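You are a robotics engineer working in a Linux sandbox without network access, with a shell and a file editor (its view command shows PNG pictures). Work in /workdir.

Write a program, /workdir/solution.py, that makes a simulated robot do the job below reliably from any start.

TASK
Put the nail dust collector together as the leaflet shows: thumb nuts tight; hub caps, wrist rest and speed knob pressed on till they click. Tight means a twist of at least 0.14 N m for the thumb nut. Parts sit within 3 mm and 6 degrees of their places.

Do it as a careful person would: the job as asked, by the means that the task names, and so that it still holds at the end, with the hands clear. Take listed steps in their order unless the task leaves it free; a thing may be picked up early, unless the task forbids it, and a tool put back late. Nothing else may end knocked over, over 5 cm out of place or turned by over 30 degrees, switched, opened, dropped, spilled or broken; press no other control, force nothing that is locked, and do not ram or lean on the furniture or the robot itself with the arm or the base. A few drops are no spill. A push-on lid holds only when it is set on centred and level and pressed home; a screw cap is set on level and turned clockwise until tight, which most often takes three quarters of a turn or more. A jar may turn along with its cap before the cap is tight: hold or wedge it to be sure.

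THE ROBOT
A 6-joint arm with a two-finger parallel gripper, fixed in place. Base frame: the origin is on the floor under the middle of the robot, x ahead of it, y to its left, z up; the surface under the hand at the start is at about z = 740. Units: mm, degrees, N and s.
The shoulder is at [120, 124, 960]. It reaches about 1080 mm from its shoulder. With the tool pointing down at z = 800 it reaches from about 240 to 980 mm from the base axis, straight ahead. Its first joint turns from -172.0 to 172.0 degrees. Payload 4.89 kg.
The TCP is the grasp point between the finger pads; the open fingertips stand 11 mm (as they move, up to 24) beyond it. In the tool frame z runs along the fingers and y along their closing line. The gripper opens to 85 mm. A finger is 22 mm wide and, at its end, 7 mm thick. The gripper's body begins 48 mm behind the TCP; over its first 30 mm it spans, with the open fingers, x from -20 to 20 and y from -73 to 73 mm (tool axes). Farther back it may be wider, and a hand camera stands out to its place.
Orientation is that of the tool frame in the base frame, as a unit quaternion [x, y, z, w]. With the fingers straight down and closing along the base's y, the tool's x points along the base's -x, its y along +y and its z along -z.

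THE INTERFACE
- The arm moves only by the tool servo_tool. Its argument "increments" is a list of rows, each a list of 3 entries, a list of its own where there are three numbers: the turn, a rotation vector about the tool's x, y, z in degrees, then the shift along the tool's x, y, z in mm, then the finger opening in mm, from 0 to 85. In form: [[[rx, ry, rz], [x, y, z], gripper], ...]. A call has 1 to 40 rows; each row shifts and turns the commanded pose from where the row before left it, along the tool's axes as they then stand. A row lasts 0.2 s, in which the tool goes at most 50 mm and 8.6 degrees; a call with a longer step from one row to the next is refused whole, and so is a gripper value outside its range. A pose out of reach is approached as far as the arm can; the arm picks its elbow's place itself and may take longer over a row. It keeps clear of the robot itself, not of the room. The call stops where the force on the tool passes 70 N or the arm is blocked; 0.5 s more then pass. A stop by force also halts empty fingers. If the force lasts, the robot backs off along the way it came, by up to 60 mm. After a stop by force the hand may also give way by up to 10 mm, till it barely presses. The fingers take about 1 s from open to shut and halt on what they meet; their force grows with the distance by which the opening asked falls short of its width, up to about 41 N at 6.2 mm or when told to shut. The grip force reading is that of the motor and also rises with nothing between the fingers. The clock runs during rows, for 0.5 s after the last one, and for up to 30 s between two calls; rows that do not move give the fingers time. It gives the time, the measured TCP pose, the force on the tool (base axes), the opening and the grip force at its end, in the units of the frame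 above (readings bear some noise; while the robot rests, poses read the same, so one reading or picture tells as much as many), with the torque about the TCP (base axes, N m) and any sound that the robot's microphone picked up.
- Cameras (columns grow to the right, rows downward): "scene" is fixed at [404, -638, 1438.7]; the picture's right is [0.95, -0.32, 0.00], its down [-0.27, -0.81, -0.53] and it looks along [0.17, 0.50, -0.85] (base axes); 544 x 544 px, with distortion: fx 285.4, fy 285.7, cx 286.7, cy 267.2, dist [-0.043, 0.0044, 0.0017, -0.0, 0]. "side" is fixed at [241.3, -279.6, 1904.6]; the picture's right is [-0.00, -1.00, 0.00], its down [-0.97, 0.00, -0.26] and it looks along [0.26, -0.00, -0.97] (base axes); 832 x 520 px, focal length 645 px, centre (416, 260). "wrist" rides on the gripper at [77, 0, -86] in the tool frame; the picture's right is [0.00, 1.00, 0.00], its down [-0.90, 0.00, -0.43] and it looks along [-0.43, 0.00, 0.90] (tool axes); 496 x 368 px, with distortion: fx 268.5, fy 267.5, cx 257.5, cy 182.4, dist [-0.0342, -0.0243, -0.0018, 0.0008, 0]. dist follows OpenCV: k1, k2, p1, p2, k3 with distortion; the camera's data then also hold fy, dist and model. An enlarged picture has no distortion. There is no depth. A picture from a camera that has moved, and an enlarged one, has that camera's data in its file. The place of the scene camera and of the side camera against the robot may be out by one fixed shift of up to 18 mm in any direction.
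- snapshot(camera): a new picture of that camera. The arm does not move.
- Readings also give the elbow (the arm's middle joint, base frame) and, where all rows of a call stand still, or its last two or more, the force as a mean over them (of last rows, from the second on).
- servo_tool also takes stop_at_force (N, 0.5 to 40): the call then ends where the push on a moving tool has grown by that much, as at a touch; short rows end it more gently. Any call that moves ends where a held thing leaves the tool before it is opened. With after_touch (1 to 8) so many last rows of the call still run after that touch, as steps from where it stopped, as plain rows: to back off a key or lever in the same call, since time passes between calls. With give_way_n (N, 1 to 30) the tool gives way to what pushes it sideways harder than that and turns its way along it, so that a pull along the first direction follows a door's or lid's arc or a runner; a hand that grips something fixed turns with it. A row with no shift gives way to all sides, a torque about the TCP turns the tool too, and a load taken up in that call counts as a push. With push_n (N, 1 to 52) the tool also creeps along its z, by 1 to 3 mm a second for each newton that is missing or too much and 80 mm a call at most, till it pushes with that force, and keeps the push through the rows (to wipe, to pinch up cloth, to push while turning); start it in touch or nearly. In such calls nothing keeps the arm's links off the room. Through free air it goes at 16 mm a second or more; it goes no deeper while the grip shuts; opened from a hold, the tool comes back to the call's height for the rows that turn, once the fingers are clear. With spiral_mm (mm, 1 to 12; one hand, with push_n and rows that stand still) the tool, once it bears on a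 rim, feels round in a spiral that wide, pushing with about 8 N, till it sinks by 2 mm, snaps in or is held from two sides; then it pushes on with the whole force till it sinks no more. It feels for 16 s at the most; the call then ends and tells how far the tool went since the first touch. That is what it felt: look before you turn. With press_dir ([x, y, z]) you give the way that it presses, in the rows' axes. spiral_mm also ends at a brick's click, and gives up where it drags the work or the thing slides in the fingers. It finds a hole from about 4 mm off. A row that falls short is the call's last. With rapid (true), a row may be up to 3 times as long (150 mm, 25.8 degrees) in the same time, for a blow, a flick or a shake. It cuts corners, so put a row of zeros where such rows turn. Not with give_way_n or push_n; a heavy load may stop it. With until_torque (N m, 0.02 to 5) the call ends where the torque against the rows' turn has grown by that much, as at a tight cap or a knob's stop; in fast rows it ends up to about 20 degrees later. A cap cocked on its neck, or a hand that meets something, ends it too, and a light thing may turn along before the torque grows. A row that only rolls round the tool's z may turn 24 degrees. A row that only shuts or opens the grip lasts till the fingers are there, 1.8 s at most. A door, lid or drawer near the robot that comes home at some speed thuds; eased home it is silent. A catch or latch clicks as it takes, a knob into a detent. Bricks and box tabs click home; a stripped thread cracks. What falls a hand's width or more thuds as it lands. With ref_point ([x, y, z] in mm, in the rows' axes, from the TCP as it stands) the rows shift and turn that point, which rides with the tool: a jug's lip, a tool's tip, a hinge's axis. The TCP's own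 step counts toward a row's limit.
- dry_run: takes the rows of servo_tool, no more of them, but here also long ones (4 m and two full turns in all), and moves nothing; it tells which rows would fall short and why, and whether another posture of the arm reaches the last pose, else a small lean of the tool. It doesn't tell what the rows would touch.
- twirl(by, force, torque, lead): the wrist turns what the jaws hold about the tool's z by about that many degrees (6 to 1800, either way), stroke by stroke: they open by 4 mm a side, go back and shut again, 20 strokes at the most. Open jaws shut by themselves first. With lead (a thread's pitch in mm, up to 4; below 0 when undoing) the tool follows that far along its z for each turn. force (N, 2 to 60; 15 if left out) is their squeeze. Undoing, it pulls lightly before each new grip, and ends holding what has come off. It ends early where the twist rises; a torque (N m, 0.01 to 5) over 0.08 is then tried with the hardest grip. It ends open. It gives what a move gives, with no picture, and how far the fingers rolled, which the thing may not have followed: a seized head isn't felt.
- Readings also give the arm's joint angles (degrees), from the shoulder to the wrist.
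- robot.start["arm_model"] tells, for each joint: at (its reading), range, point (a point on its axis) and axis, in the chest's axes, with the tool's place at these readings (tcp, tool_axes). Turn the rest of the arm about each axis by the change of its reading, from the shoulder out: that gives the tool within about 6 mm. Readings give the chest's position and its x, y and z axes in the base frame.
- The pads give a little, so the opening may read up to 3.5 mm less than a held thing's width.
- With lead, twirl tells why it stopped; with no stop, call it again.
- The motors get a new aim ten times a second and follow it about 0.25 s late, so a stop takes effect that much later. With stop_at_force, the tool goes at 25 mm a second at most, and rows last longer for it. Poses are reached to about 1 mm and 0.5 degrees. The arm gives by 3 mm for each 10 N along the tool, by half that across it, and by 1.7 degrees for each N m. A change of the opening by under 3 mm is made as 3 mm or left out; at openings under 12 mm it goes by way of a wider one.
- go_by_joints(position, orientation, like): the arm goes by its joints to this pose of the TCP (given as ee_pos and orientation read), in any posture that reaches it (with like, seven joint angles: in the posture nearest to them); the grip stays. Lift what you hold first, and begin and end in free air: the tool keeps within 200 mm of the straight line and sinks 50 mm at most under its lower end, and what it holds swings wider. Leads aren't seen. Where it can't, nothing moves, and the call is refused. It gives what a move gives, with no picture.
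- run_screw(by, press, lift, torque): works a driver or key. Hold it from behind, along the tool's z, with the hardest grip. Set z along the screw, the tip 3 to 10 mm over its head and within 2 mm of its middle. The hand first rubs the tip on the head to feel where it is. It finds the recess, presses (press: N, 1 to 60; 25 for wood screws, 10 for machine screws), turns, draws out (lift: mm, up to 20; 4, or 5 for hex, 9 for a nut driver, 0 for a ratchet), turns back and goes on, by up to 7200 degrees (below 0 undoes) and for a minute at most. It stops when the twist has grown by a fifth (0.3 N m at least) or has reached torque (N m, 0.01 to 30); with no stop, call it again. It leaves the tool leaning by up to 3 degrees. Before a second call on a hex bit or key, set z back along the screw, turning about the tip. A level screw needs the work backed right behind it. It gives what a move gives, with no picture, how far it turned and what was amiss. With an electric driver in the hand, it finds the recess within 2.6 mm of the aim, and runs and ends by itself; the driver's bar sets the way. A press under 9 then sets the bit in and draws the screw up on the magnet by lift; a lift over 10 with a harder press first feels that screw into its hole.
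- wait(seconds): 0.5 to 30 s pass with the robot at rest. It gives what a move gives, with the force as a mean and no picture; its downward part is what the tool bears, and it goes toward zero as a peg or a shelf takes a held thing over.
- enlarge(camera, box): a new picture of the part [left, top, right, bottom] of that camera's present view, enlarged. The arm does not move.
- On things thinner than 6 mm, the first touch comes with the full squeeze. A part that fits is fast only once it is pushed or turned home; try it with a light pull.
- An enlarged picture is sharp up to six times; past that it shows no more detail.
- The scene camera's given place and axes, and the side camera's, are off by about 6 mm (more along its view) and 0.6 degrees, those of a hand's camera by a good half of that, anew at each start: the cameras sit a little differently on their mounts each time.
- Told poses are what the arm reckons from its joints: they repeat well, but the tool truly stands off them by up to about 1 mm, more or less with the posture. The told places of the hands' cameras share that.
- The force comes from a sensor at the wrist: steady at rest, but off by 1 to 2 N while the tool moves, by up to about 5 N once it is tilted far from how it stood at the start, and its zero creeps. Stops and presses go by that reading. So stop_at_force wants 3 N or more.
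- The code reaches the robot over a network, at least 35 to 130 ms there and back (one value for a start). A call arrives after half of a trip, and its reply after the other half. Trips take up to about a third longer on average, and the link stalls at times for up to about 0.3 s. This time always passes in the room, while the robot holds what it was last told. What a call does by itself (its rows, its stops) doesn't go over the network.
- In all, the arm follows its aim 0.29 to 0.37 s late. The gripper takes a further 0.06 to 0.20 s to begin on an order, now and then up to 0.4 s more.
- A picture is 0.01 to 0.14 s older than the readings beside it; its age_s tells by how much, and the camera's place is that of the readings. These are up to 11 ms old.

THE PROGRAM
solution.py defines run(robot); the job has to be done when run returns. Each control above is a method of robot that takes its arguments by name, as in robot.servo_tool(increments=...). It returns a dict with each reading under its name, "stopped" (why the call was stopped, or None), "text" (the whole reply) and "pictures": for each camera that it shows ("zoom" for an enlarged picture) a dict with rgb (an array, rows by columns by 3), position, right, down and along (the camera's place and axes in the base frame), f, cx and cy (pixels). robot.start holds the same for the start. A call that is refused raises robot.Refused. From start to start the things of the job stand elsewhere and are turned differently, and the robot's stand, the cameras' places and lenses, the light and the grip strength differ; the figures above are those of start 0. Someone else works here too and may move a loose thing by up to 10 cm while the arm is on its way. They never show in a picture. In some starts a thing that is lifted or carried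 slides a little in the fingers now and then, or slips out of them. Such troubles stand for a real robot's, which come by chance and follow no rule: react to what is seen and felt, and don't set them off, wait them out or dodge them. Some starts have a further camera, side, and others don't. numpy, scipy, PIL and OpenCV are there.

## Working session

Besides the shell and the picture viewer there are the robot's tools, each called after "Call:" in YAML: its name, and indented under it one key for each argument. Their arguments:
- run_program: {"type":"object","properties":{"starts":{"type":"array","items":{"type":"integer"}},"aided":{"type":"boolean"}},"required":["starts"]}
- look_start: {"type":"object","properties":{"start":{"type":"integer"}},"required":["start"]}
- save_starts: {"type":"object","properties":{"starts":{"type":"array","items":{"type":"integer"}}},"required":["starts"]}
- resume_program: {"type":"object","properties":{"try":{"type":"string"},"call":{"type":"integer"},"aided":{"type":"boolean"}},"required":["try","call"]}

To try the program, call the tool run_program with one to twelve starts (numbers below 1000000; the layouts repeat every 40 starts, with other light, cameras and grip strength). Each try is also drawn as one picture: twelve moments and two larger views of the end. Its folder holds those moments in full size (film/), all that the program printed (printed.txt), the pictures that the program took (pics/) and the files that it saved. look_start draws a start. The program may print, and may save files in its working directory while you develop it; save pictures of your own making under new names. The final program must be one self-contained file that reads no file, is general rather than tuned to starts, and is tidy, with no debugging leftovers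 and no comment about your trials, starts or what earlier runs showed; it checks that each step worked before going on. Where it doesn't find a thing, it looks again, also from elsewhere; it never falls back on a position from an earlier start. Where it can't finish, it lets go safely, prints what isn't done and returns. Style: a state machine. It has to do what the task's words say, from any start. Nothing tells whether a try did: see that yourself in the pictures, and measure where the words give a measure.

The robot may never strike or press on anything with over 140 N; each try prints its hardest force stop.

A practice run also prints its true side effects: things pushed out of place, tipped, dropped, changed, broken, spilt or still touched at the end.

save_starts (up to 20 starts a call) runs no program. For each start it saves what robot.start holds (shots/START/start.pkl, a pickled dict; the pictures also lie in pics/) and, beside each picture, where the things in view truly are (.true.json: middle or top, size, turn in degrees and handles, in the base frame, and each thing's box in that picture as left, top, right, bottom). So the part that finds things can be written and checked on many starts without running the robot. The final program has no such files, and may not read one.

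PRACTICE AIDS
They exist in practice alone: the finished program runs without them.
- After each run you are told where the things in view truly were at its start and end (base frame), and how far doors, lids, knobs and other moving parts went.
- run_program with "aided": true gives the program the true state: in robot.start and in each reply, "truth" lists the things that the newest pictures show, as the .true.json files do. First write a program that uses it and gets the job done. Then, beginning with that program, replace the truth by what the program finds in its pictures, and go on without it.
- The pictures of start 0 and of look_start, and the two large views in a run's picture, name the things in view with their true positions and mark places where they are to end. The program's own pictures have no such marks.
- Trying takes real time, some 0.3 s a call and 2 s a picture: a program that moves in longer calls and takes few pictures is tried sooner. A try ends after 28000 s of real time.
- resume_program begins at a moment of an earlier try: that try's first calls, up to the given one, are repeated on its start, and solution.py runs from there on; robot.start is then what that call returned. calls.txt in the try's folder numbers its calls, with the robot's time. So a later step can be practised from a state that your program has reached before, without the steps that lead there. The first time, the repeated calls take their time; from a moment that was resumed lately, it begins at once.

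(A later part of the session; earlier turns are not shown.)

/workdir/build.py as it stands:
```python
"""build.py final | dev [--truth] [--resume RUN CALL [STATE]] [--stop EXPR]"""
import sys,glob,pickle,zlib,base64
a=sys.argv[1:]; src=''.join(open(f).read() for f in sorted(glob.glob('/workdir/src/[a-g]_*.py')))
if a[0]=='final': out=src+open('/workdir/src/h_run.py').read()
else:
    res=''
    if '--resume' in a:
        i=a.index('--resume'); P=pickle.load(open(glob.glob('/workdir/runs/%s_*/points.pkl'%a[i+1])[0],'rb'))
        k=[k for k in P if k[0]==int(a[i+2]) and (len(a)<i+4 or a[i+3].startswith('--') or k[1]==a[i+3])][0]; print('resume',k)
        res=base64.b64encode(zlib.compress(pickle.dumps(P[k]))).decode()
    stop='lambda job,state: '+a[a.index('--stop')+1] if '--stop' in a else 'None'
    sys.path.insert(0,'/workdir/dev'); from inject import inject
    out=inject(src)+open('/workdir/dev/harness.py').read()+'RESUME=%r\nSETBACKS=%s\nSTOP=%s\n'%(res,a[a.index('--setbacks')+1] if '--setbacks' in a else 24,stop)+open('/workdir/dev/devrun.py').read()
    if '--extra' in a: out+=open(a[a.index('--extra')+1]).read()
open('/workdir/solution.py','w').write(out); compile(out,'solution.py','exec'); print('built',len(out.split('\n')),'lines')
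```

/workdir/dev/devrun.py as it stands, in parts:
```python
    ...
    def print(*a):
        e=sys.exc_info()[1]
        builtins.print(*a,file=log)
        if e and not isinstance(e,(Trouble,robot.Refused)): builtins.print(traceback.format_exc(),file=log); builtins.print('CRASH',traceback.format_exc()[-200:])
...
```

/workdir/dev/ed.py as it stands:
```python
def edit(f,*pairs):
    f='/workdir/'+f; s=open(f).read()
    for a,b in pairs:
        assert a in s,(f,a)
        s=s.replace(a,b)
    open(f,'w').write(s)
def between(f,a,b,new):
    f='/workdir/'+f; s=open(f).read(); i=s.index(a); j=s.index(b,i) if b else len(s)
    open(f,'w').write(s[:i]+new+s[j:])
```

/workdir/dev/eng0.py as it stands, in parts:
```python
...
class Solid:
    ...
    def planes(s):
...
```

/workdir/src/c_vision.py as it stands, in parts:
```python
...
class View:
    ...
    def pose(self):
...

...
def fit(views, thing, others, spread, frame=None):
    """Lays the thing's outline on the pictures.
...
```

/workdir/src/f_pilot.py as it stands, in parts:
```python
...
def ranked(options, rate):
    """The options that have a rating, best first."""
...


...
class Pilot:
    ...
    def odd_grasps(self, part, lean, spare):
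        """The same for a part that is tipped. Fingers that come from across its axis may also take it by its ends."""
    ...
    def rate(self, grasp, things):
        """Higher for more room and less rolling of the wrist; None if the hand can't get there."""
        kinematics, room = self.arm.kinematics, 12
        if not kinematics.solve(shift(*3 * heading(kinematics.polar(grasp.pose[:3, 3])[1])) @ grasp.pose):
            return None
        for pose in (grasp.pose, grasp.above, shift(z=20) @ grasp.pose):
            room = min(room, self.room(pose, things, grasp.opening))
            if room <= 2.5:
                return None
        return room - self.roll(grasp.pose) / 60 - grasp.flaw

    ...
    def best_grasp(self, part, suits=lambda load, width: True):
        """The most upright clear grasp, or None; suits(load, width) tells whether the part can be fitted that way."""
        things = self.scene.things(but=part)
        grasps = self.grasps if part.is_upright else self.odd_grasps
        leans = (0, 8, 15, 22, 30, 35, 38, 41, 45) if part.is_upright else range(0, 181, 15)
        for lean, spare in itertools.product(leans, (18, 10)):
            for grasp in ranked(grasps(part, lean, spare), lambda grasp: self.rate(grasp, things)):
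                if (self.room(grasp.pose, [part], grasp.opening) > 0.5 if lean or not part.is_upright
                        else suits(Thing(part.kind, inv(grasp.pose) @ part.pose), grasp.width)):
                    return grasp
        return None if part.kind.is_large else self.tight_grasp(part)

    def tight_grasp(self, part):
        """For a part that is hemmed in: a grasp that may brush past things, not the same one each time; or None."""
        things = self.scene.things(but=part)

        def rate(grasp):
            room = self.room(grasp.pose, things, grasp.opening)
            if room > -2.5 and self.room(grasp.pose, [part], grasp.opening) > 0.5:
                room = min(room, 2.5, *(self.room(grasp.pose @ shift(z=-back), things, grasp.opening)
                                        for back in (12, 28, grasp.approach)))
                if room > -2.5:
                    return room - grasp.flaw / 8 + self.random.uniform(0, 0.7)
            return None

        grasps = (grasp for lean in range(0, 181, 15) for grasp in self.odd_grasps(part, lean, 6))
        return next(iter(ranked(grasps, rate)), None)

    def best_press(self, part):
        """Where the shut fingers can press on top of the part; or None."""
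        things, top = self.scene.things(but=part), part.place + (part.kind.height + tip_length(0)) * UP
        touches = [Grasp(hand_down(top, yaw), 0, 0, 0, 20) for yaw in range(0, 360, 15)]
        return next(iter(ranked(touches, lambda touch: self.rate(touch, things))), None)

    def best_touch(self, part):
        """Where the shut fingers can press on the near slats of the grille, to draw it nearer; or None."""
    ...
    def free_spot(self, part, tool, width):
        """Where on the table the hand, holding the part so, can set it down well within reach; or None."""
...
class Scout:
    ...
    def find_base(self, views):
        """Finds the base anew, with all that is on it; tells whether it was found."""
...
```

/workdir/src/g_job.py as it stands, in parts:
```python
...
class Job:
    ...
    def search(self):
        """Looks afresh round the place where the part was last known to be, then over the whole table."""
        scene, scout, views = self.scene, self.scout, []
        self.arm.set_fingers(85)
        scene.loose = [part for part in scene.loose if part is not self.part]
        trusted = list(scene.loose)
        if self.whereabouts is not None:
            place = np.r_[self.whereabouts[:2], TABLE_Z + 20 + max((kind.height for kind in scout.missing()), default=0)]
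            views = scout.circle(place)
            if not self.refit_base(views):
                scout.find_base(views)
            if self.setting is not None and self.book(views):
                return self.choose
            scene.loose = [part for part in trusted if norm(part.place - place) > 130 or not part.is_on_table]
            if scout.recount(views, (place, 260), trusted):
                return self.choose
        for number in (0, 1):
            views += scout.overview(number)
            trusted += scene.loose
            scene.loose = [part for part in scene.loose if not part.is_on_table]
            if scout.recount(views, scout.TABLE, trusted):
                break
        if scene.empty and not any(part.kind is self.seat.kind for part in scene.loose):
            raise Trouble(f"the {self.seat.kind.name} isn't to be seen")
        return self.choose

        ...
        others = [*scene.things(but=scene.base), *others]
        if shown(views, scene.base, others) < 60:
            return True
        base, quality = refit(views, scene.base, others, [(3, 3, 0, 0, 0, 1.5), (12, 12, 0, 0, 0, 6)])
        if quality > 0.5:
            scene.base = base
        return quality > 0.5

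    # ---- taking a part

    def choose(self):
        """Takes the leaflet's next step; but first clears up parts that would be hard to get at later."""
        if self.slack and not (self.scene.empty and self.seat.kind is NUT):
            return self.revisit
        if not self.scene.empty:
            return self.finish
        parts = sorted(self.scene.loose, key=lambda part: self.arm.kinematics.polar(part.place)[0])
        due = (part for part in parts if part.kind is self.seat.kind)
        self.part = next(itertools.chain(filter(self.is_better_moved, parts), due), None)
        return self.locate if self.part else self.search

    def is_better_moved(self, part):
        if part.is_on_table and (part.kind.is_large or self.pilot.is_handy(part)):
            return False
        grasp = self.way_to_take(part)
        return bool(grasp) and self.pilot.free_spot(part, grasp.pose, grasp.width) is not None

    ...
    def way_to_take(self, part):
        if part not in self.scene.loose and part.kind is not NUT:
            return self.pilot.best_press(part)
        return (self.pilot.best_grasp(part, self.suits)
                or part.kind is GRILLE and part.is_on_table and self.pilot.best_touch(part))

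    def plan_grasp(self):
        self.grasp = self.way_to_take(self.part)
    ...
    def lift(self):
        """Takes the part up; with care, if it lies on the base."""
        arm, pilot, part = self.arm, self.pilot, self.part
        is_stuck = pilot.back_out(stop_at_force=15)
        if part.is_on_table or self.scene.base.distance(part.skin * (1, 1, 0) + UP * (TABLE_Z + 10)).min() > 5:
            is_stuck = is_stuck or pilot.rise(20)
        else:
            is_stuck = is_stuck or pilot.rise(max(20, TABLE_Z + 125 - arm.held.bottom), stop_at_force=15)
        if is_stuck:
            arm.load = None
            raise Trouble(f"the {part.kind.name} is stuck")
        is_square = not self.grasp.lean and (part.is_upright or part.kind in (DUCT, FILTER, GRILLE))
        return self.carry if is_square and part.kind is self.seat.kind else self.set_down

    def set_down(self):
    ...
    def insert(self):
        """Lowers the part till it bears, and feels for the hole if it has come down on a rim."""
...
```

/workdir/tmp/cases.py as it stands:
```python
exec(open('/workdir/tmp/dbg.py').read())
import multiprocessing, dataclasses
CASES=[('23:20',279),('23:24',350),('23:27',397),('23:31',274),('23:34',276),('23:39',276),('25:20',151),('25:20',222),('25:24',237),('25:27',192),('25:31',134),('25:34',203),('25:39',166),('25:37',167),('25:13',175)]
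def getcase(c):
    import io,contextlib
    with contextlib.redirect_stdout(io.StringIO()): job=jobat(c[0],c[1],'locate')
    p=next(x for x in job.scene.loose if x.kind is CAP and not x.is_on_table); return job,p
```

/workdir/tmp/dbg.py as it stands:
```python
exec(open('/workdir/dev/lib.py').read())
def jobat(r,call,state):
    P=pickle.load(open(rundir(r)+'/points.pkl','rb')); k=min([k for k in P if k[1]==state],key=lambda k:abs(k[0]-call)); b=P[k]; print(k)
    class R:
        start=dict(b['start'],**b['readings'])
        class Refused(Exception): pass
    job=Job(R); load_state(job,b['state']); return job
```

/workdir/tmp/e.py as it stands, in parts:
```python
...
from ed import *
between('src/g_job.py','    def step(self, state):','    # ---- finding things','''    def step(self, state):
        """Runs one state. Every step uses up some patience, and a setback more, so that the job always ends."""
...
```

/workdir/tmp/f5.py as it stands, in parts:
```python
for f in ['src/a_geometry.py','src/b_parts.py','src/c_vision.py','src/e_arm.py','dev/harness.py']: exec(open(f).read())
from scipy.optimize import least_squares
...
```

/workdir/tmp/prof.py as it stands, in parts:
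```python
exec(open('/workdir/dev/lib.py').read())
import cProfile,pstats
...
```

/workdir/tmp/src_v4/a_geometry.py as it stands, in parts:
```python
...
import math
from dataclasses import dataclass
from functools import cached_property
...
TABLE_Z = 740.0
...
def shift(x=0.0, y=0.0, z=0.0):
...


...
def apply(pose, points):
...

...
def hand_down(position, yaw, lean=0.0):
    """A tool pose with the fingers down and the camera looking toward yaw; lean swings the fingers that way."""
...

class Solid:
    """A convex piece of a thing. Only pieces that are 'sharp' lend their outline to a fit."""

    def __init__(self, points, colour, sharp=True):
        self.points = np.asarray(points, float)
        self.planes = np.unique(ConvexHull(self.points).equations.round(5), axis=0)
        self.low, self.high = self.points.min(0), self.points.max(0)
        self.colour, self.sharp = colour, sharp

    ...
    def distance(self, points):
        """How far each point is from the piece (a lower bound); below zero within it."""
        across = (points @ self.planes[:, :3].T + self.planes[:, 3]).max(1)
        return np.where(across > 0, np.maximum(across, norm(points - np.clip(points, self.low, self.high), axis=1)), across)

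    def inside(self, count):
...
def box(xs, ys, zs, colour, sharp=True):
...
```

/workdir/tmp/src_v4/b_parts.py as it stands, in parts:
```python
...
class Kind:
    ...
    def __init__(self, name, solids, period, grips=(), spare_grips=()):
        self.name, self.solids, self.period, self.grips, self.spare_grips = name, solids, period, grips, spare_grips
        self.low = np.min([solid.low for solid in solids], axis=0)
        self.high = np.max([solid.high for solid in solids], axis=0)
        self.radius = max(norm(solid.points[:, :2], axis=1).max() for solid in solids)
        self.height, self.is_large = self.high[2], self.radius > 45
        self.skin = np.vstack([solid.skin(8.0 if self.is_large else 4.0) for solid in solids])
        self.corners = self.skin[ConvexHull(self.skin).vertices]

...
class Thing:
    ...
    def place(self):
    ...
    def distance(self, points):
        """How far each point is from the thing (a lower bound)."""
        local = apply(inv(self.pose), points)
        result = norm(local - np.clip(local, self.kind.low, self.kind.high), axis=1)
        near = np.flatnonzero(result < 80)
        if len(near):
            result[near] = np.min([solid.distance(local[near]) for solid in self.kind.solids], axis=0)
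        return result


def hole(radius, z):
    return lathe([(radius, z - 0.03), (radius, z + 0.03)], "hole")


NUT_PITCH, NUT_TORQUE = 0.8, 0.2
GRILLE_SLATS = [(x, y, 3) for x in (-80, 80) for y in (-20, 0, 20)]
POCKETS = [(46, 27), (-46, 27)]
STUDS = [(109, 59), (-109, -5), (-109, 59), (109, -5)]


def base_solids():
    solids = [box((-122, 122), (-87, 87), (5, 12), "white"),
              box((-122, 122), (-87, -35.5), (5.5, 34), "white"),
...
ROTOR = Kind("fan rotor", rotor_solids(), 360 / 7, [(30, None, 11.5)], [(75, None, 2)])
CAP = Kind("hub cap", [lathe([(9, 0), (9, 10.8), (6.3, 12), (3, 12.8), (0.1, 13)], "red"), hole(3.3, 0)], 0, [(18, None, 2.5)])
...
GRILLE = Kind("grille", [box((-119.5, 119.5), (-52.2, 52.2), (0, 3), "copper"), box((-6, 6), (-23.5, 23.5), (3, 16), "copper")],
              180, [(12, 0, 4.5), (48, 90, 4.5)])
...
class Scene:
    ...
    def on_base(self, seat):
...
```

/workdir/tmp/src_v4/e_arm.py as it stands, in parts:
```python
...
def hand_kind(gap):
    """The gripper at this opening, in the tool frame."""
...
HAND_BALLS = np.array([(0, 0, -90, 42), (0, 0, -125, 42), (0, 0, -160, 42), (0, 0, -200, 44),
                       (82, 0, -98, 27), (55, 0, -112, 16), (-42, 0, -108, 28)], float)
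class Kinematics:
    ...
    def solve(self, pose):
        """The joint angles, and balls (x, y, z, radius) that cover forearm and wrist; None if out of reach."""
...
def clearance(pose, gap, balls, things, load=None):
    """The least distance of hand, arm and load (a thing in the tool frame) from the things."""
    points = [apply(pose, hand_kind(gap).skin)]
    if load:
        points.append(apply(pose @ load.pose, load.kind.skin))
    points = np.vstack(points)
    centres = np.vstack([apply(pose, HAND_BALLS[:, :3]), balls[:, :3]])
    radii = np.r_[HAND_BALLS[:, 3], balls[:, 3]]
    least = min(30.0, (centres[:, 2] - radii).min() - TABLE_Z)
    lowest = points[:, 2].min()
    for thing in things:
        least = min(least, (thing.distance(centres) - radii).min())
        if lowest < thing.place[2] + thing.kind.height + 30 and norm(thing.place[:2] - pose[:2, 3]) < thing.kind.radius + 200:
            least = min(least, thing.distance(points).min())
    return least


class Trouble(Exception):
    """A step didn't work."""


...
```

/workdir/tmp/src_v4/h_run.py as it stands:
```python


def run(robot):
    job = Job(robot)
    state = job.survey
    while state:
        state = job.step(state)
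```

```bash
cd /workdir; python - <<'E'
import sys; sys.path.insert(0,'/workdir/dev')
from ed import *
between('src/f_pilot.py',"    def tight_grasp(self, part):","    def best_press(",'''    def tight_grasp(self, part):
        """For a part that is hemmed in: a grasp that may brush past things, not the same one each time; or None."""
        things = self.scene.things(but=part)

        def rate(grasp):
            room = 2.5
            for back in (0, 12, 28, 48):
                room = min(room, self.room(grasp.pose @ shift(z=-back), things, grasp.opening))
                if room < -1.5:
                    return None
            return room - grasp.flaw / 8 + self.random.uniform(0, 0.7)

        grasps = (replace(grasp, approach=grasp.approach + 40)
                  for lean in range(0, 181, 15) for grasp in self.odd_grasps(part, lean, 6))
        return next((grasp for grasp in ranked(grasps, rate) if self.room(grasp.above, things, grasp.opening) > 4
                     and self.room(grasp.pose, [part], grasp.opening) > 0.5), None)

''')
edit('src/a_geometry.py',("import dataclass","import dataclass, replace"))
edit('src/f_pilot.py',("        return None if part.kind.is_large else self.tight_grasp(part)\n","        return None\n"),
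 ('''a grasp that may brush past things, not the same one each time; or None."""''','''a grasp that may brush past things, not the same one each time; or None."""'''))
edit('src/g_job.py',
("""        return (self.pilot.best_grasp(part, self.suits)
                or part.kind is GRILLE and part.is_on_table and self.pilot.best_touch(part))
""","""        return (self.pilot.best_grasp(part, self.suits)
                or part.kind is GRILLE and part.is_on_table and self.pilot.best_touch(part)
                or not part.kind.is_large and self.pilot.tight_grasp(part))
"""),
("""                scout.find_base(views)
            if self.setting""","""                scout.find_base(views)
            self.refit_rotors(views)
            if self.setting"""),
("""    # ---- taking a part
""",'''    def refit_rotors(self, views):
        """Corrects the turn of the rotors, which spin when something falls on them."""
        for seat in self.scene.filled:
            if seat.kind is ROTOR:
                rotor = self.scene.on_base(seat)
                found = fit(views, rotor, self.scene.things(but=rotor), (0, 0, 0, 0, 0, 26))[0]
                seat.pose = seat.pose @ inv(rotor.pose) @ found.pose

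    # ---- taking a part
'''),
("""        parts = sorted(self.scene.loose, key""","""        if self.hindrance():
            return self.make_room
        parts = sorted(self.scene.loose, key"""),
("""    def is_better_moved(self, part):""",'''    def fallen_caps(self):
        return [part for part in self.scene.loose if part.kind is CAP and 8 < part.bottom - TABLE_Z < 25]

    def hindrance(self):
        """The seat of a rotor that has no cap yet and is in the way of one that has fallen into the base; or None."""
        scene = self.scene
        bare = [seat for seat in scene.filled if seat.kind is ROTOR and
                any(other.kind is CAP and norm((other.pose - seat.pose)[:2, 3]) < 5 for other in scene.empty)]
        return next((seat for cap in self.fallen_caps() for seat in bare
                     if norm((scene.on_base(seat).place - cap.middle)[:2]) < 65 and not self.pilot.best_grasp(cap)), None)

    def make_room(self):
        """Counts that rotor as loose again, so that it is taken off for now."""
        scene, seat = self.scene, self.hindrance()
        scene.filled.remove(seat)
        scene.empty.insert(0, seat)
        self.part, self.setting = scene.on_base(seat), None
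        scene.loose.append(self.part)
        return self.locate

    def is_better_moved(self, part):'''),
("""        return self.carry if is_square and part.kind is self.seat.kind else self.set_down
""","""        is_due = part.kind is self.seat.kind and not (part.kind is ROTOR and self.fallen_caps())
        return self.carry if is_square and is_due else self.set_down
"""))
E
cat > tmp/t1.py <<'E'
exec(open('/workdir/tmp/cases.py').read())
def work(c):
    job,p=getcase(c); P=job.pilot; sc=job.scene; t0=time.time(); out=[]
    while job.choose()==job.make_room:
        job.make_room(); g=job.way_to_take(job.part); out.append('rotor off(lean %s spot %s)'%(g and g.lean, g and P.free_spot(job.part,g.pose,g.width) is not None)); sc.loose.remove(job.part)
    g=job.way_to_take(p)
    return c,out,job.part is p,g and (g.lean,g.width,float(g.opening),round(float(min(P.room(g.pose@shift(z=-b),sc.things(but=p),g.opening) for b in (0,12,28))),1)),'%.0fs'%(time.time()-t0)
for o in multiprocessing.Pool(2).imap(work,CASES): print(*o,flush=True)
E
python tmp/t1.py
```

```text
('23:20', 279) ['rotor off(lean 0 spot True)'] True (90, np.float64(13.0), 19.0, 1.6) 54s
('23:24', 350) [] True (120, 18, 24.0, -0.6) 35s
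('23:27', 397) ['rotor off(lean 0 spot True)'] True (165, 18, 36.0, 2.8) 118s
('23:31', 274) ['rotor off(lean 0 spot True)'] True (90, np.float64(13.0), 19.0, -0.5) 57s
('23:34', 276) ['rotor off(lean 0 spot True)'] True (90, 18, 24.0, 1.6) 82s
('23:39', 276) ['rotor off(lean 0 spot True)'] True (90, np.float64(13.0), 31.0, 2.6) 28s
('25:20', 151) ['rotor off(lean 0 spot True)'] True (15, 18, 24.0, 2.1) 76s
('25:20', 222) ['rotor off(lean 0 spot True)'] True (90, np.float64(13.0), 19.0, 1.1) 76s
('25:24', 237) [] True (75, 18, 24.0, -0.3) 40s
('25:27', 192) ['rotor off(lean 0 spot True)'] True (135, 18, 36.0, 2.6) 67s
('25:31', 134) ['rotor off(lean 0 spot True)'] True (90, np.float64(13.0), 19.0, -0.9) 68s
('25:34', 203) ['rotor off(lean 0 spot True)'] True (15, 18, 24.0, 1.9) 77s
('25:39', 166) ['rotor off(lean 0 spot True)'] True (45, 18, 36.0, 4.2) 37s
('25:37', 167) ['rotor off(lean 0 spot True)'] True (150, 18, 36.0, 2.5) 89s
('25:13', 175) ['rotor off(lean 0 spot True)'] True (75, 18, 28.0, 1.8) 41s
```

```bash
cd /workdir; cat > tmp/prof.py <<'E'
exec(open('/workdir/tmp/cases.py').read())
import cProfile,pstats
job,p=getcase(('25:37',167))
pr=cProfile.Profile(); pr.enable(); job.pilot.best_grasp(p); pr.disable()
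print(len(hand_kind(28).skin),len(job.scene.things()))
pstats.Stats(pr).sort_stats('tottime').print_stats(9)
E
python tmp/prof.py | cut -c1-150
```

```text
666 10
         12098570 function calls (12098562 primitive calls) in 48.516 seconds

   Ordered by: internal time
   List reduced from 166 to 9 due to restriction <9>

   ncalls  tottime  percall  cumtime  percall filename:lineno(function)
   343162   12.791    0.000   32.061    0.000 /workdir/src/a_geometry.py:102(distance)
   854881   12.387    0.000   12.387    0.000 {method 'reduce' of 'numpy.ufunc' objects}
    54358    3.933    0.000   42.101    0.001 /workdir/src/b_parts.py:60(distance)
    67682    1.007    0.000    1.039    0.000 /workdir/src/a_geometry.py:52(apply)
     6586    1.001    0.000    3.391    0.001 /workdir/src/e_arm.py:48(solve)
```

```bash
cd /workdir; cp -r src tmp/src_v5; python - <<'E'
import sys; sys.path.insert(0,'/workdir/dev')
from ed import *
edit('src/a_geometry.py',("""        across = (points @ self.planes[:, :3].T + self.planes[:, 3]).max(1)
        return np.where(across > 0, np.maximum(across, norm(points - np.clip(points, self.low, self.high), axis=1)), across)
""","""        across = (self.planes[:, :3] @ points.T + self.planes[:, 3:]).max(0)
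        return np.where(across > 0, np.maximum(across, outside(points, self.low, self.high)), across)
"""),("class Solid:",'''def outside(points, low, high):
    """How far the points are outside a box."""
    return norm(np.maximum(np.maximum(low - points, points - high), 0), axis=-1)


class Solid:'''))
edit('src/b_parts.py',("""        self.low = np.min([solid.low for solid in solids], axis=0)
        self.high = np.max([solid.high for solid in solids], axis=0)
""","""        self.lows, self.highs = np.array([solid.low for solid in solids]), np.array([solid.high for solid in solids])
        self.low, self.high = self.lows.min(0), self.highs.max(0)
"""),("        result = norm(local - np.clip(local, self.kind.low, self.kind.high), axis=1)\n","        result = outside(local, self.kind.low, self.kind.high)\n"),
("""        return result

""",'''        return result

    def nearest(self, centres, radii, least):
        """How far the nearest of some balls is from the thing, or least if that is less."""
        kind, local = self.kind, apply(inv(self.pose), centres)
        near = outside(local, kind.low, kind.high) - radii <= max(least, 0)
        if near.any():
            local, radii = local[near], radii[near]
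            bounds = (outside(local, kind.lows[:, None], kind.highs[:, None]) - radii).min(1)
            for index in np.argsort(bounds):
                if bounds[index] <= max(least, 0):
                    least = min(least, (kind.solids[index].distance(local) - radii).min())
        return least

'''))
between('src/e_arm.py',"    points = [apply(pose, hand_kind(gap).skin)]","class Trouble(",'''    balls = np.vstack([np.column_stack([apply(pose, HAND_BALLS[:, :3]), HAND_BALLS[:, 3]]), balls])
    skins = [hand_kind(gap).skin, *([load.skin] if load else [])]
    centres = np.vstack([balls[:, :3], *(apply(pose, skin) for skin in skins)])
    radii = np.pad(balls[:, 3], (0, len(centres) - len(balls)))
    least = min(30.0, (balls[:, 2] - balls[:, 3]).min() - TABLE_Z)
    for thing in sorted(things, key=lambda thing: norm(thing.place - pose[:3, 3])):
        least = thing.nearest(centres, radii, least)
    return least


''')
E
python tmp/prof.py | cut -c1-150; cat > tmp/cmp.py <<'E'
exec(open('/workdir/tmp/dbg.py').read())
def old(pose, gap, balls, things, load=None):
    points = [apply(pose, hand_kind(gap).skin)]
    if load: points.append(apply(pose @ load.pose, load.kind.skin))
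    points = np.vstack(points)
    centres = np.vstack([apply(pose, HAND_BALLS[:, :3]), balls[:, :3]])
    radii = np.r_[HAND_BALLS[:, 3], balls[:, 3]]
    least = min(30.0, (centres[:, 2] - radii).min() - TABLE_Z)
    lowest = points[:, 2].min()
    for thing in things:
        least = min(least, (thing.distance(centres) - radii).min())
        if lowest < thing.place[2] + thing.kind.height + 30 and norm(thing.place[:2] - pose[:2, 3]) < thing.kind.radius + 200:
            least = min(least, thing.distance(points).min())
    return least
job=jobat('22:62',216,'carry'); rng=np.random.default_rng(0); T=job.scene.things(); D=[];t=[0,0]
for k in range(1500):
    pose=hand_down((rng.uniform(400,950),rng.uniform(-700,0),rng.uniform(760,1000)),rng.uniform(0,360),rng.uniform(-30,30)); s=job.arm.kinematics.solve(pose)
    if not s: continue
    load=job.arm.load if k%2 else None
    t0=time.time(); a=old(pose,30,s[1],T,load); t1=time.time(); b=clearance(pose,30,s[1],T,load); t[0]+=t1-t0; t[1]+=time.time()-t1; D.append((a,b))
D=np.array(D); print(len(D),t,abs(D[:,0]-D[:,1]).max(),D[abs(D[:,0]-D[:,1])>.01].round(1)[:20])
E
python tmp/cmp.py
```

```text
666 10
         4304376 function calls (4304368 primitive calls) in 11.944 seconds

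   Ordered by: internal time
   List reduced from 174 to 9 due to restriction <9>

   ncalls  tottime  percall  cumtime  percall filename:lineno(function)
    64327    2.468    0.000    4.705    0.000 /workdir/src/a_geometry.py:81(outside)
   185385    1.940    0.000    1.940    0.000 {method 'reduce' of 'numpy.ufunc' objects}
    26242    0.736    0.000    1.666    0.000 /workdir/src/a_geometry.py:107(distance)
     6586    0.693    0.000    2.324    0.000 /workdir/src/e_arm.py:48(solve)
    28854    0.677    0.000    7.768    0.000 /workdir/src/b_parts.py:69(nearest)
    42178    0.548    0.000    0.562    0.000 /workdir/src/a_geometry.py:52(apply)


(216, 'carry')
1145 [3.855013132095337, 2.7580995559692383] 1.5631940186722204e-13 []
```

```bash
cd /workdir; (cat tmp/chaos.py; echo "PLAN=lambda rng:[(0,None),(1,None),(2,None),(3,None),(4,'late'),(5,'late'),(14,'flip')]"; echo "REAL=1900") > tmp/x5.py; python build.py dev --extra tmp/x5.py
```

```text
built 2136 lines
```

Call:
run_program:
  starts: [20,24,31,34,39,37]
  aided: true

```text
start 20: the program ran to its end; ended at 1286 s after 513 calls; force stops 0; side effects: dust pad on the floor; picture: runs/026_start20/film.png
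truly, at the start (base frame, mm): dust collector base middle [626.0, -393.0, 794.0], turned -91.0 degrees; fan motor middle [425.0, -194.0, 766.0], turned -159.0 degrees; fan rotor middle [517.0, -841.0, 749.0], turned -175.0 degrees; fan motor middle [467.0, -389.0, 766.0], turned 165.0 degrees; fan rotor middle [495.0, -627.0, 749.0], turned -1.0 degrees; fan duct middle [725.0, -33.0, 781.0], turned 95.0 degrees; pleated filter middle [593.0, -110.0, 751.0], turned -91.0 degrees; grille middle [748.0, -718.0, 748.0], turned -90.0 degrees; hub cap middle [600.0, -643.0, 746.0], turned -165.0 degrees; hub cap middle [544.0, -701.0, 746.0], turned -91.0 degrees; thumb nut middle [814.0, -432.0, 746.0], turned -170.0 degrees; thumb nut middle [749.0, -466.0, 746.0], turned -22.0 degrees; thumb nut middle [763.0, -370.0, 746.0], turned -64.0 degrees; thumb nut middle [813.0, -558.0, 746.0], turned -140.0 degrees; wrist rest middle [494.0, -165.0, 767.0], turned -94.0 degrees; speed knob middle [584.0, -577.0, 748.0], turned -149.0 degrees
truly, at the end (base frame, mm): dust collector base middle [626.0, -393.0, 794.0], turned -92.0 degrees; fan motor middle [652.0, -440.0, 778.0], turned 178.0 degrees; fan rotor middle [652.0, -439.0, 787.0], turned 169.0 degrees; fan motor middle [654.0, -348.0, 778.0], turned 178.0 degrees; fan rotor middle [654.0, -348.0, 787.0], turned 30.0 degrees; fan duct middle [725.0, -33.0, 781.0], turned 95.0 degrees; pleated filter middle [593.0, -110.0, 751.0], turned -91.0 degrees; grille middle [748.0, -718.0, 748.0], turned -90.0 degrees; hub cap middle [652.0, -440.0, 803.0], turned -4.0 degrees; hub cap middle [654.0, -348.0, 803.0], turned 74.0 degrees; thumb nut middle [814.0, -432.0, 746.0], turned -170.0 degrees; thumb nut middle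 [749.0, -466.0, 746.0], turned -22.0 degrees; thumb nut middle [763.0, -370.0, 746.0], turned -64.0 degrees; thumb nut middle [813.0, -558.0, 746.0], turned -140.0 degrees; wrist rest middle [275.0, 112.0, 27.0], turned -61.0 degrees; speed knob middle [584.0, -577.0, 748.0], turned -149.0 degrees
END #513 report left 0 setbacks 9

start 24: the program ran to its end; ended at 721 s after 326 calls; force stops 10, the hardest at 594 N; side effects: none; picture: runs/026_start24/film.png
truly, at the start (base frame, mm): dust collector base middle [681.0, -283.0, 794.0], turned -108.0 degrees; fan motor middle [851.0, -453.0, 766.0], turned 17.0 degrees; fan rotor middle [602.0, -525.0, 749.0], turned -86.0 degrees; fan motor middle [481.0, -245.0, 766.0], turned -42.0 degrees; fan rotor middle [574.0, -679.0, 749.0], turned -129.0 degrees; fan duct middle [879.0, 35.0, 781.0], turned 178.0 degrees; pleated filter middle [670.0, 87.0, 751.0], turned 74.0 degrees; grille middle [792.0, -624.0, 748.0], turned 96.0 degrees; hub cap middle [512.0, -536.0, 746.0], turned -76.0 degrees; hub cap middle [669.0, -672.0, 746.0], turned -109.0 degrees; thumb nut middle [879.0, -238.0, 746.0], turned 69.0 degrees; thumb nut middle [868.0, -184.0, 746.0], turned 145.0 degrees; thumb nut middle [904.0, -594.0, 746.0], turned 76.0 degrees; thumb nut middle [495.0, -346.0, 746.0], turned 67.0 degrees; wrist rest middle [531.0, -12.0, 767.0], turned -81.0 degrees; speed knob middle [486.0, -440.0, 748.0], turned -164.0 degrees
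truly, at the end (base frame, mm): dust collector base middle [681.0, -283.0, 794.0], turned -108.0 degrees; fan motor middle [721.0, -247.0, 778.0], turned -18.0 degrees; fan rotor middle [693.0, -335.0, 787.0], turned -60.0 degrees; fan motor middle [693.0, -335.0, 778.0], turned -18.0 degrees; fan rotor middle [721.0, -247.0, 787.0], turned -96.0 degrees; fan duct middle [879.0, 35.0, 781.0], turned 178.0 degrees; pleated filter middle [670.0, 87.0, 751.0], turned 74.0 degrees; grille middle [792.0, -624.0, 748.0], turned 96.0 degrees; hub cap middle [693.0, -335.0, 803.0], turned -15.0 degrees; hub cap middle [721.0, -247.0, 803.0], turned -119.0 degrees; thumb nut middle [879.0, -238.0, 746.0], turned 69.0 degrees; thumb nut middle [868.0, -184.0, 746.0], turned 145.0 degrees; thumb nut middle [904.0, -594.0, 746.0], turned 76.0 degrees; thumb nut middle [495.0, -346.0, 746.0], turned 67.0 degrees; wrist rest middle [631.0, -240.0, 801.0], turned -108.0 degrees; speed knob middle [486.0, -440.0, 748.0], turned -164.0 degrees
END #326 report left 0 setbacks 5

start 31: the program ran to its end; ended at 1340 s after 491 calls; force stops 2, the hardest at 453 N; side effects: none; picture: runs/026_start31/film.png
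truly, at the start (base frame, mm): dust collector base middle [576.0, -421.0, 794.0], turned -177.0 degrees; fan motor middle [507.0, -252.0, 766.0], turned -33.0 degrees; fan rotor middle [497.0, -595.0, 749.0], turned -80.0 degrees; fan motor middle [324.0, -146.0, 766.0], turned -26.0 degrees; fan rotor middle [421.0, -747.0, 749.0], turned -135.0 degrees; fan duct middle [632.0, -85.0, 781.0], turned -90.0 degrees; pleated filter middle [509.0, -80.0, 751.0], turned -92.0 degrees; grille middle [650.0, -686.0, 748.0], turned -81.0 degrees; hub cap middle [590.0, -262.0, 746.0], turned -77.0 degrees; hub cap middle [351.0, -280.0, 746.0], turned 173.0 degrees; thumb nut middle [726.0, -86.0, 746.0], turned 106.0 degrees; thumb nut middle [693.0, -263.0, 746.0], turned 113.0 degrees; thumb nut middle [733.0, -367.0, 746.0], turned 171.0 degrees; thumb nut middle [380.0, -524.0, 746.0], turned 35.0 degrees; wrist rest middle [402.0, -158.0, 767.0], turned -87.0 degrees; speed knob middle [412.0, -578.0, 748.0], turned 144.0 degrees
truly, at the end (base frame, mm): dust collector base middle [576.0, -421.0, 794.0], turned -177.0 degrees; fan motor middle [623.0, -446.0, 778.0], turned 3.0 degrees; fan rotor middle [531.0, -451.0, 787.0], turned -65.0 degrees; fan motor middle [531.0, -451.0, 778.0], turned 3.0 degrees; fan rotor middle [623.0, -445.0, 787.0], turned -97.0 degrees; fan duct middle [632.0, -85.0, 781.0], turned -90.0 degrees; pleated filter middle [509.0, -79.0, 751.0], turned -92.0 degrees; grille middle [650.0, -686.0, 748.0], turned -81.0 degrees; hub cap middle [623.0, -446.0, 803.0], turned 94.0 degrees; hub cap middle [531.0, -451.0, 803.0], turned -79.0 degrees; thumb nut middle [726.0, -86.0, 746.0], turned 106.0 degrees; thumb nut middle [693.0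, -263.0, 746.0], turned 113.0 degrees; thumb nut middle [733.0, -367.0, 746.0], turned 171.0 degrees; thumb nut middle [380.0, -524.0, 746.0], turned 35.0 degrees; wrist rest middle [406.0, -383.0, 762.0], turned -97.0 degrees; speed knob middle [412.0, -578.0, 748.0], turned 144.0 degrees
END #491 report left 0 setbacks 9

start 34: the program ran to its end; ended at 580 s after 256 calls; force stops 0; side effects: none; picture: runs/026_start34/film.png
truly, at the start (base frame, mm): dust collector base middle [644.0, -376.0, 794.0], turned -98.0 degrees; fan motor middle [457.0, -272.0, 766.0], turned -76.0 degrees; fan rotor middle [468.0, -663.0, 749.0], turned -23.0 degrees; fan motor middle [429.0, -476.0, 766.0], turned -106.0 degrees; fan rotor middle [470.0, -770.0, 749.0], turned 177.0 degrees; fan duct middle [684.0, -63.0, 781.0], turned -96.0 degrees; pleated filter middle [533.0, -130.0, 751.0], turned -81.0 degrees; grille middle [687.0, -680.0, 748.0], turned -92.0 degrees; hub cap middle [498.0, -443.0, 746.0], turned -86.0 degrees; hub cap middle [457.0, -580.0, 746.0], turned 162.0 degrees; thumb nut middle [789.0, -287.0, 746.0], turned 67.0 degrees; thumb nut middle [788.0, -468.0, 746.0], turned -110.0 degrees; thumb nut middle [437.0, -531.0, 746.0], turned 175.0 degrees; thumb nut middle [802.0, -624.0, 746.0], turned -30.0 degrees; wrist rest middle [418.0, -122.0, 767.0], turned 94.0 degrees; speed knob middle [476.0, -394.0, 748.0], turned -113.0 degrees
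truly, at the end (base frame, mm): dust collector base middle [644.0, -376.0, 794.0], turned -98.0 degrees; fan motor middle [665.0, -426.0, 778.0], turned -9.0 degrees; fan rotor middle [665.0, -425.0, 787.0], turned -3.0 degrees; fan motor middle [678.0, -335.0, 778.0], turned -98.0 degrees; fan rotor middle [678.0, -335.0, 787.0], turned -139.0 degrees; fan duct middle [684.0, -63.0, 781.0], turned -96.0 degrees; pleated filter middle [533.0, -130.0, 751.0], turned -81.0 degrees; grille middle [687.0, -680.0, 748.0], turned -92.0 degrees; hub cap middle [678.0, -335.0, 803.0], turned 134.0 degrees; hub cap middle [665.0, -426.0, 803.0], turned -178.0 degrees; thumb nut middle [789.0, -287.0, 746.0], turned 67.0 degrees; thumb nut middle [788.0, -468.0, 746.0], turned -110.0 degrees; thumb nut middle [437.0, -531.0, 746.0], turned 175.0 degrees; thumb nut middle [802.0, -624.0, 746.0], turned -30.0 degrees; wrist rest middle [587.0, -343.0, 801.0], turned -98.0 degrees; speed knob middle [476.0, -394.0, 748.0], turned -113.0 degrees
END #256 report left 0 setbacks 3

start 39: the program ran to its end; ended at 1408 s after 540 calls; force stops 0; side effects: none; picture: runs/026_start39/film.png
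truly, at the start (base frame, mm): dust collector base middle [620.0, -337.0, 794.0], turned -89.0 degrees; fan motor middle [491.0, -407.0, 766.0], turned -70.0 degrees; fan rotor middle [513.0, -604.0, 749.0], turned 176.0 degrees; fan motor middle [428.0, -283.0, 766.0], turned -108.0 degrees; fan rotor middle [458.0, -737.0, 749.0], turned -119.0 degrees; fan duct middle [683.0, -50.0, 781.0], turned 87.0 degrees; pleated filter middle [522.0, -101.0, 751.0], turned 96.0 degrees; grille middle [749.0, -668.0, 748.0], turned -5.0 degrees; hub cap middle [798.0, -424.0, 746.0], turned -29.0 degrees; hub cap middle [506.0, -527.0, 746.0], turned -27.0 degrees; thumb nut middle [802.0, -288.0, 746.0], turned 176.0 degrees; thumb nut middle [420.0, -346.0, 746.0], turned 26.0 degrees; thumb nut middle [787.0, -339.0, 746.0], turned 168.0 degrees; thumb nut middle [594.0, -565.0, 746.0], turned 38.0 degrees; wrist rest middle [393.0, -125.0, 767.0], turned 108.0 degrees; speed knob middle [663.0, -514.0, 748.0], turned 71.0 degrees
truly, at the end (base frame, mm): dust collector base middle [620.0, -337.0, 794.0], turned -89.0 degrees; fan motor middle [646.0, -291.0, 778.0], turned 2.0 degrees; fan rotor middle [648.0, -383.0, 787.0], turned -162.0 degrees; fan motor middle [648.0, -383.0, 778.0], turned -88.0 degrees; fan rotor middle [646.0, -291.0, 787.0], turned -84.0 degrees; fan duct middle [683.0, -50.0, 781.0], turned 87.0 degrees; pleated filter middle [522.0, -101.0, 751.0], turned 96.0 degrees; grille middle [749.0, -668.0, 748.0], turned -5.0 degrees; hub cap middle [646.0, -291.0, 803.0], turned 119.0 degrees; hub cap middle [648.0, -383.0, 803.0], turned -174.0 degrees; thumb nut middle [802.0, -288.0, 746.0], turned 176.0 degrees; thumb nut middle [420.0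, -346.0, 746.0], turned 26.0 degrees; thumb nut middle [787.0, -339.0, 746.0], turned 168.0 degrees; thumb nut middle [594.0, -565.0, 746.0], turned 38.0 degrees; wrist rest middle [499.0, -467.0, 762.0], turned -68.0 degrees; speed knob middle [663.0, -514.0, 748.0], turned 71.0 degrees
END #540 report left 0 setbacks 8

start 37: the program ran to its end; ended at 1260 s after 511 calls; force stops 0; side effects: none; picture: runs/026_start37/film.png
truly, at the start (base frame, mm): dust collector base middle [589.0, -376.0, 794.0], turned -87.0 degrees; fan motor middle [387.0, -39.0, 766.0], turned 82.0 degrees; fan rotor middle [603.0, -564.0, 749.0], turned -82.0 degrees; fan motor middle [410.0, -283.0, 766.0], turned -14.0 degrees; fan rotor middle [491.0, -741.0, 749.0], turned -4.0 degrees; fan duct middle [725.0, -125.0, 781.0], turned -87.0 degrees; pleated filter middle [595.0, -98.0, 751.0], turned 97.0 degrees; grille middle [747.0, -701.0, 748.0], turned -14.0 degrees; hub cap middle [466.0, -596.0, 746.0], turned -92.0 degrees; hub cap middle [395.0, -475.0, 746.0], turned -95.0 degrees; thumb nut middle [393.0, -340.0, 746.0], turned -4.0 degrees; thumb nut middle [723.0, -285.0, 746.0], turned 172.0 degrees; thumb nut middle [708.0, -580.0, 746.0], turned -37.0 degrees; thumb nut middle [441.0, -526.0, 746.0], turned -113.0 degrees; wrist rest middle [463.0, -133.0, 767.0], turned -78.0 degrees; speed knob middle [747.0, -518.0, 748.0], turned 111.0 degrees
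truly, at the end (base frame, mm): dust collector base middle [589.0, -376.0, 794.0], turned -87.0 degrees; fan motor middle [619.0, -420.0, 778.0], turned 93.0 degrees; fan rotor middle [620.0, -420.0, 787.0], turned 177.0 degrees; fan motor middle [614.0, -329.0, 778.0], turned 3.0 degrees; fan rotor middle [614.0, -329.0, 787.0], turned 18.0 degrees; fan duct middle [725.0, -125.0, 781.0], turned -87.0 degrees; pleated filter middle [595.0, -98.0, 751.0], turned 97.0 degrees; grille middle [747.0, -701.0, 748.0], turned -14.0 degrees; hub cap middle [614.0, -329.0, 803.0], turned -80.0 degrees; hub cap middle [619.0, -420.0, 803.0], turned -160.0 degrees; thumb nut middle [393.0, -340.0, 746.0], turned -4.0 degrees; thumb nut middle [723.0, -285.0, 746.0], turned 172.0 degrees; thumb nut middle [708.0, -580.0, 746.0], turned -37.0 degrees; thumb nut middle [441.0, -526.0, 746.0], turned -113.0 degrees; wrist rest middle [527.0, -354.0, 801.0], turned 93.0 degrees; speed knob middle [747.0, -518.0, 748.0], turned 111.0 degrees
END #511 report left 0 setbacks 5
```

```bash
cd /workdir; for s in 24 31; do echo "== $s"; grep -n -B7 -A3 "passed its limit" runs/026_start$s/log.txt | grep -v " fit" | cut -c1-230 | head -60; done
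```

```text
== 24
185-#261 pick wrist rest t=580 real=558  
186-   grasp lean 38 width 45 open 63 flaw 0.0 hand lean 38
187-   #262 servo_tool {'stop_at_force': 6} z=803.6 F=[2.3, -1.1, 1.9] T=[0.37, 0.27, -0.14] gap=63.2 stop= {}
189-#264 lift wrist rest t=588 real=563  
190-#265 carry wrist rest t=590 real=565  
191-CHAOS flip wrist rest
192:   #268 servo_tool {} z=784.1 F=[46.0, -36.9, -5.9] T=[2.79, 3.59, -1.17] gap=69.9 stop=row 1: the force on the tool passed its limit at 134 N (the readings are from after the stop) {'stops so far': '1, the hardest at 134 N'}
193-carry: tumbled
194-#268 recover wrist rest t=595 real=569  
195-#270 search wrist rest t=600 real=572  
196:   #271 servo_tool {} z=907.0 F=[64.7, -111.0, -53.9] T=[5.37, 4.31, -1.45] gap=39.3 stop=row 1: the force on the tool passed its limit at 594 N (the readings are from after the stop) {'stops so far': '2, the hardest at 594 N'
197:   #272 servo_tool {} z=820.6 F=[34.7, -42.1, 43.8] T=[2.33, -0.87, 0.66] gap=56.0 stop=row 1: the force on the tool passed its limit at 268 N (the readings are from after the stop) {'stops so far': '3, the hardest at 594 N'}
198:search: the arm was stopped on its way (stopped in row 1: the force on the tool passed its limit at 268 N (the readings are from after the stop); the commanded pose is now the measured one)
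199-#272 recover wrist rest t=604 real=574  
200:   #273 servo_tool {} z=820.8 F=[38.7, -43.1, -11.6] T=[0.58, 0.21, -1.0] gap=60.8 stop=row 1: the force on the tool passed its limit at 104 N (the readings are from after the stop) {'stops so far': '4, the hardest at 594 N'}
201:   #274 servo_tool {} z=828.3 F=[31.1, -31.0, -17.8] T=[0.51, 0.47, -1.15] gap=67.6 stop=row 2: the force on the tool passed its limit at 94 N (the readings are from after the stop) {'stops so far': '5, the hardest at 594 N'}
202-#274 search wrist rest t=606 real=575  
203:   #275 servo_tool {} z=827.2 F=[13.1, -28.6, -34.3] T=[-0.66, -0.73, -0.04] gap=63.6 stop=row 1: the force on the tool passed its limit at 157 N (the readings are from after the stop) {'stops so far': '6, the hardest at 594 N
204:   #276 servo_tool {} z=828.6 F=[30.7, -38.8, -3.4] T=[3.53, 2.3, -2.12] gap=84.0 stop=row 1: the force on the tool passed its limit at 110 N (the readings are from after the stop) {'stops so far': '7, the hardest at 594 N'}
205:search: the arm was stopped on its way (stopped in row 1: the force on the tool passed its limit at 110 N (the readings are from after the stop); the commanded pose is now the measured one)
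206-#276 recover wrist rest t=608 real=577  
207:   #277 servo_tool {} z=797.6 F=[20.4, -30.5, -16.8] T=[1.97, 1.88, -1.61] gap=82.4 stop=row 1: the force on the tool passed its limit at 160 N (the readings are from after the stop) {'stops so far': '8, the hardest at 594 N'}
208:   #278 servo_tool {} z=791.5 F=[18.3, -28.2, -16.4] T=[1.79, 1.64, -1.5] gap=83.6 stop=row 2: the force on the tool passed its limit at 109 N (the readings are from after the stop) {'stops so far': '9, the hardest at 594 N'}
209-#278 search wrist rest t=610 real=578  
210:   #279 servo_tool {} z=789.9 F=[-10.6, 11.9, 6.7] T=[1.45, -1.39, 0.89] gap=74.4 stop=row 1: the force on the tool passed its limit at 152 N (the readings are from after the stop) {'stops so far': '10, the hardest at 594 N'}
211-   stock 1 of 1
212-   settle3 wrist rest n=6 at [481. -74. 767.] -> tilt 0 z 0 true tilt 0 err [ 1.2 -0.5  0. ] 0:0.79/0.96 0:0.79/0.96 95:0.32/0.71 12s
213-#303 choose wrist rest t=664 real=630  
== 31
226-#337 lift wrist rest t=875 real=909  
227-#338 carry wrist rest t=878 real=912  
228-CHAOS flip wrist rest
229-carry: tumbled
230-#341 recover wrist rest t=884 real=916  
231-#343 search wrist rest t=888 real=920  
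232:   #345 servo_tool {} z=914.1 F=[-16.5, -48.8, -22.3] T=[1.6, -1.57, 2.19] gap=28.9 stop=row 1: the force on the tool passed its limit at 453 N (the readings are from after the stop) {'stops so far': '1, the hardest at 453 N'}
233:search: the arm was stopped on its way (stopped in row 1: the force on the tool passed its limit at 453 N (the readings are from after the stop); the commanded pose is now the measured one)
234-#345 recover wrist rest t=892 real=922  
235-#347 search wrist rest t=895 real=925  
236:   #348 servo_tool {} z=924.8 F=[-15.0, -26.1, -87.8] T=[-3.11, -0.86, 1.06] gap=62.4 stop=row 1: the force on the tool passed its limit at 258 N (the readings are from after the stop) {'stops so far': '2, the hardest at 453 N
237-   stock 1 of 1
238-   settle5 wrist rest n=6 at [ 457. -216.  767.] -> tilt 80 z 3 true tilt 77 err [-0.2 -0.7  0.9] 79:0.70/0.76 79:0.70/0.76 80:0.70/0.76 27s
239-#372 choose wrist rest t=952 real=995  
```

```bash
cd /workdir && ls && wc -l src/*.py && ls runs | tail -15 && python dev/short.py 26:24 261 280 | cut -c1-220
```

```text
build.py
dev
pics
runs
shots
solution.py
src
start0
tmp
  142 src/a_geometry.py
  190 src/b_parts.py
  319 src/c_vision.py
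  242 src/d_search.py
  218 src/e_arm.py
  346 src/f_pilot.py
  477 src/g_job.py
    7 src/h_run.py
 1941 total
024_start83
025_start13
025_start20
025_start24
025_start27
025_start31
025_start34
025_start37
025_start39
026_start20
026_start24
026_start31
026_start34
026_start37
026_start39
 |pick g(38 45 63 0.0 38) |lift |carry
  !! CHAOS flip wrist rest <the force on the tool passed its limit at 134 N (the reading h>
  !! carry: tumbled |recover |search <the force on the tool passed its limit at 594 N (the reading h> <the force on the tool passed its limit at 268 N (the reading h>
  !! search: the arm was stopped on its way (stopped in row 1: the force on the tool passed its limit at 268 N (the readings are from after the stop); the  |recover <the force on the tool passed its limit at 104 N (the r
  !! search: the arm was stopped on its way (stopped in row 1: the force on the tool passed its limit at 110 N (the readings are from after the stop); the  |recover <the force on the tool passed its limit at 160 N (the r
  !! settle3 wrist rest n=6 at [481. -74. 767.] -> tilt 0 z 0 true tilt 0 err [ 1.2 -0.5 0. ] 0:0.79/0.96 0:0.79/0.96 95:0.32/0.71 12s
```

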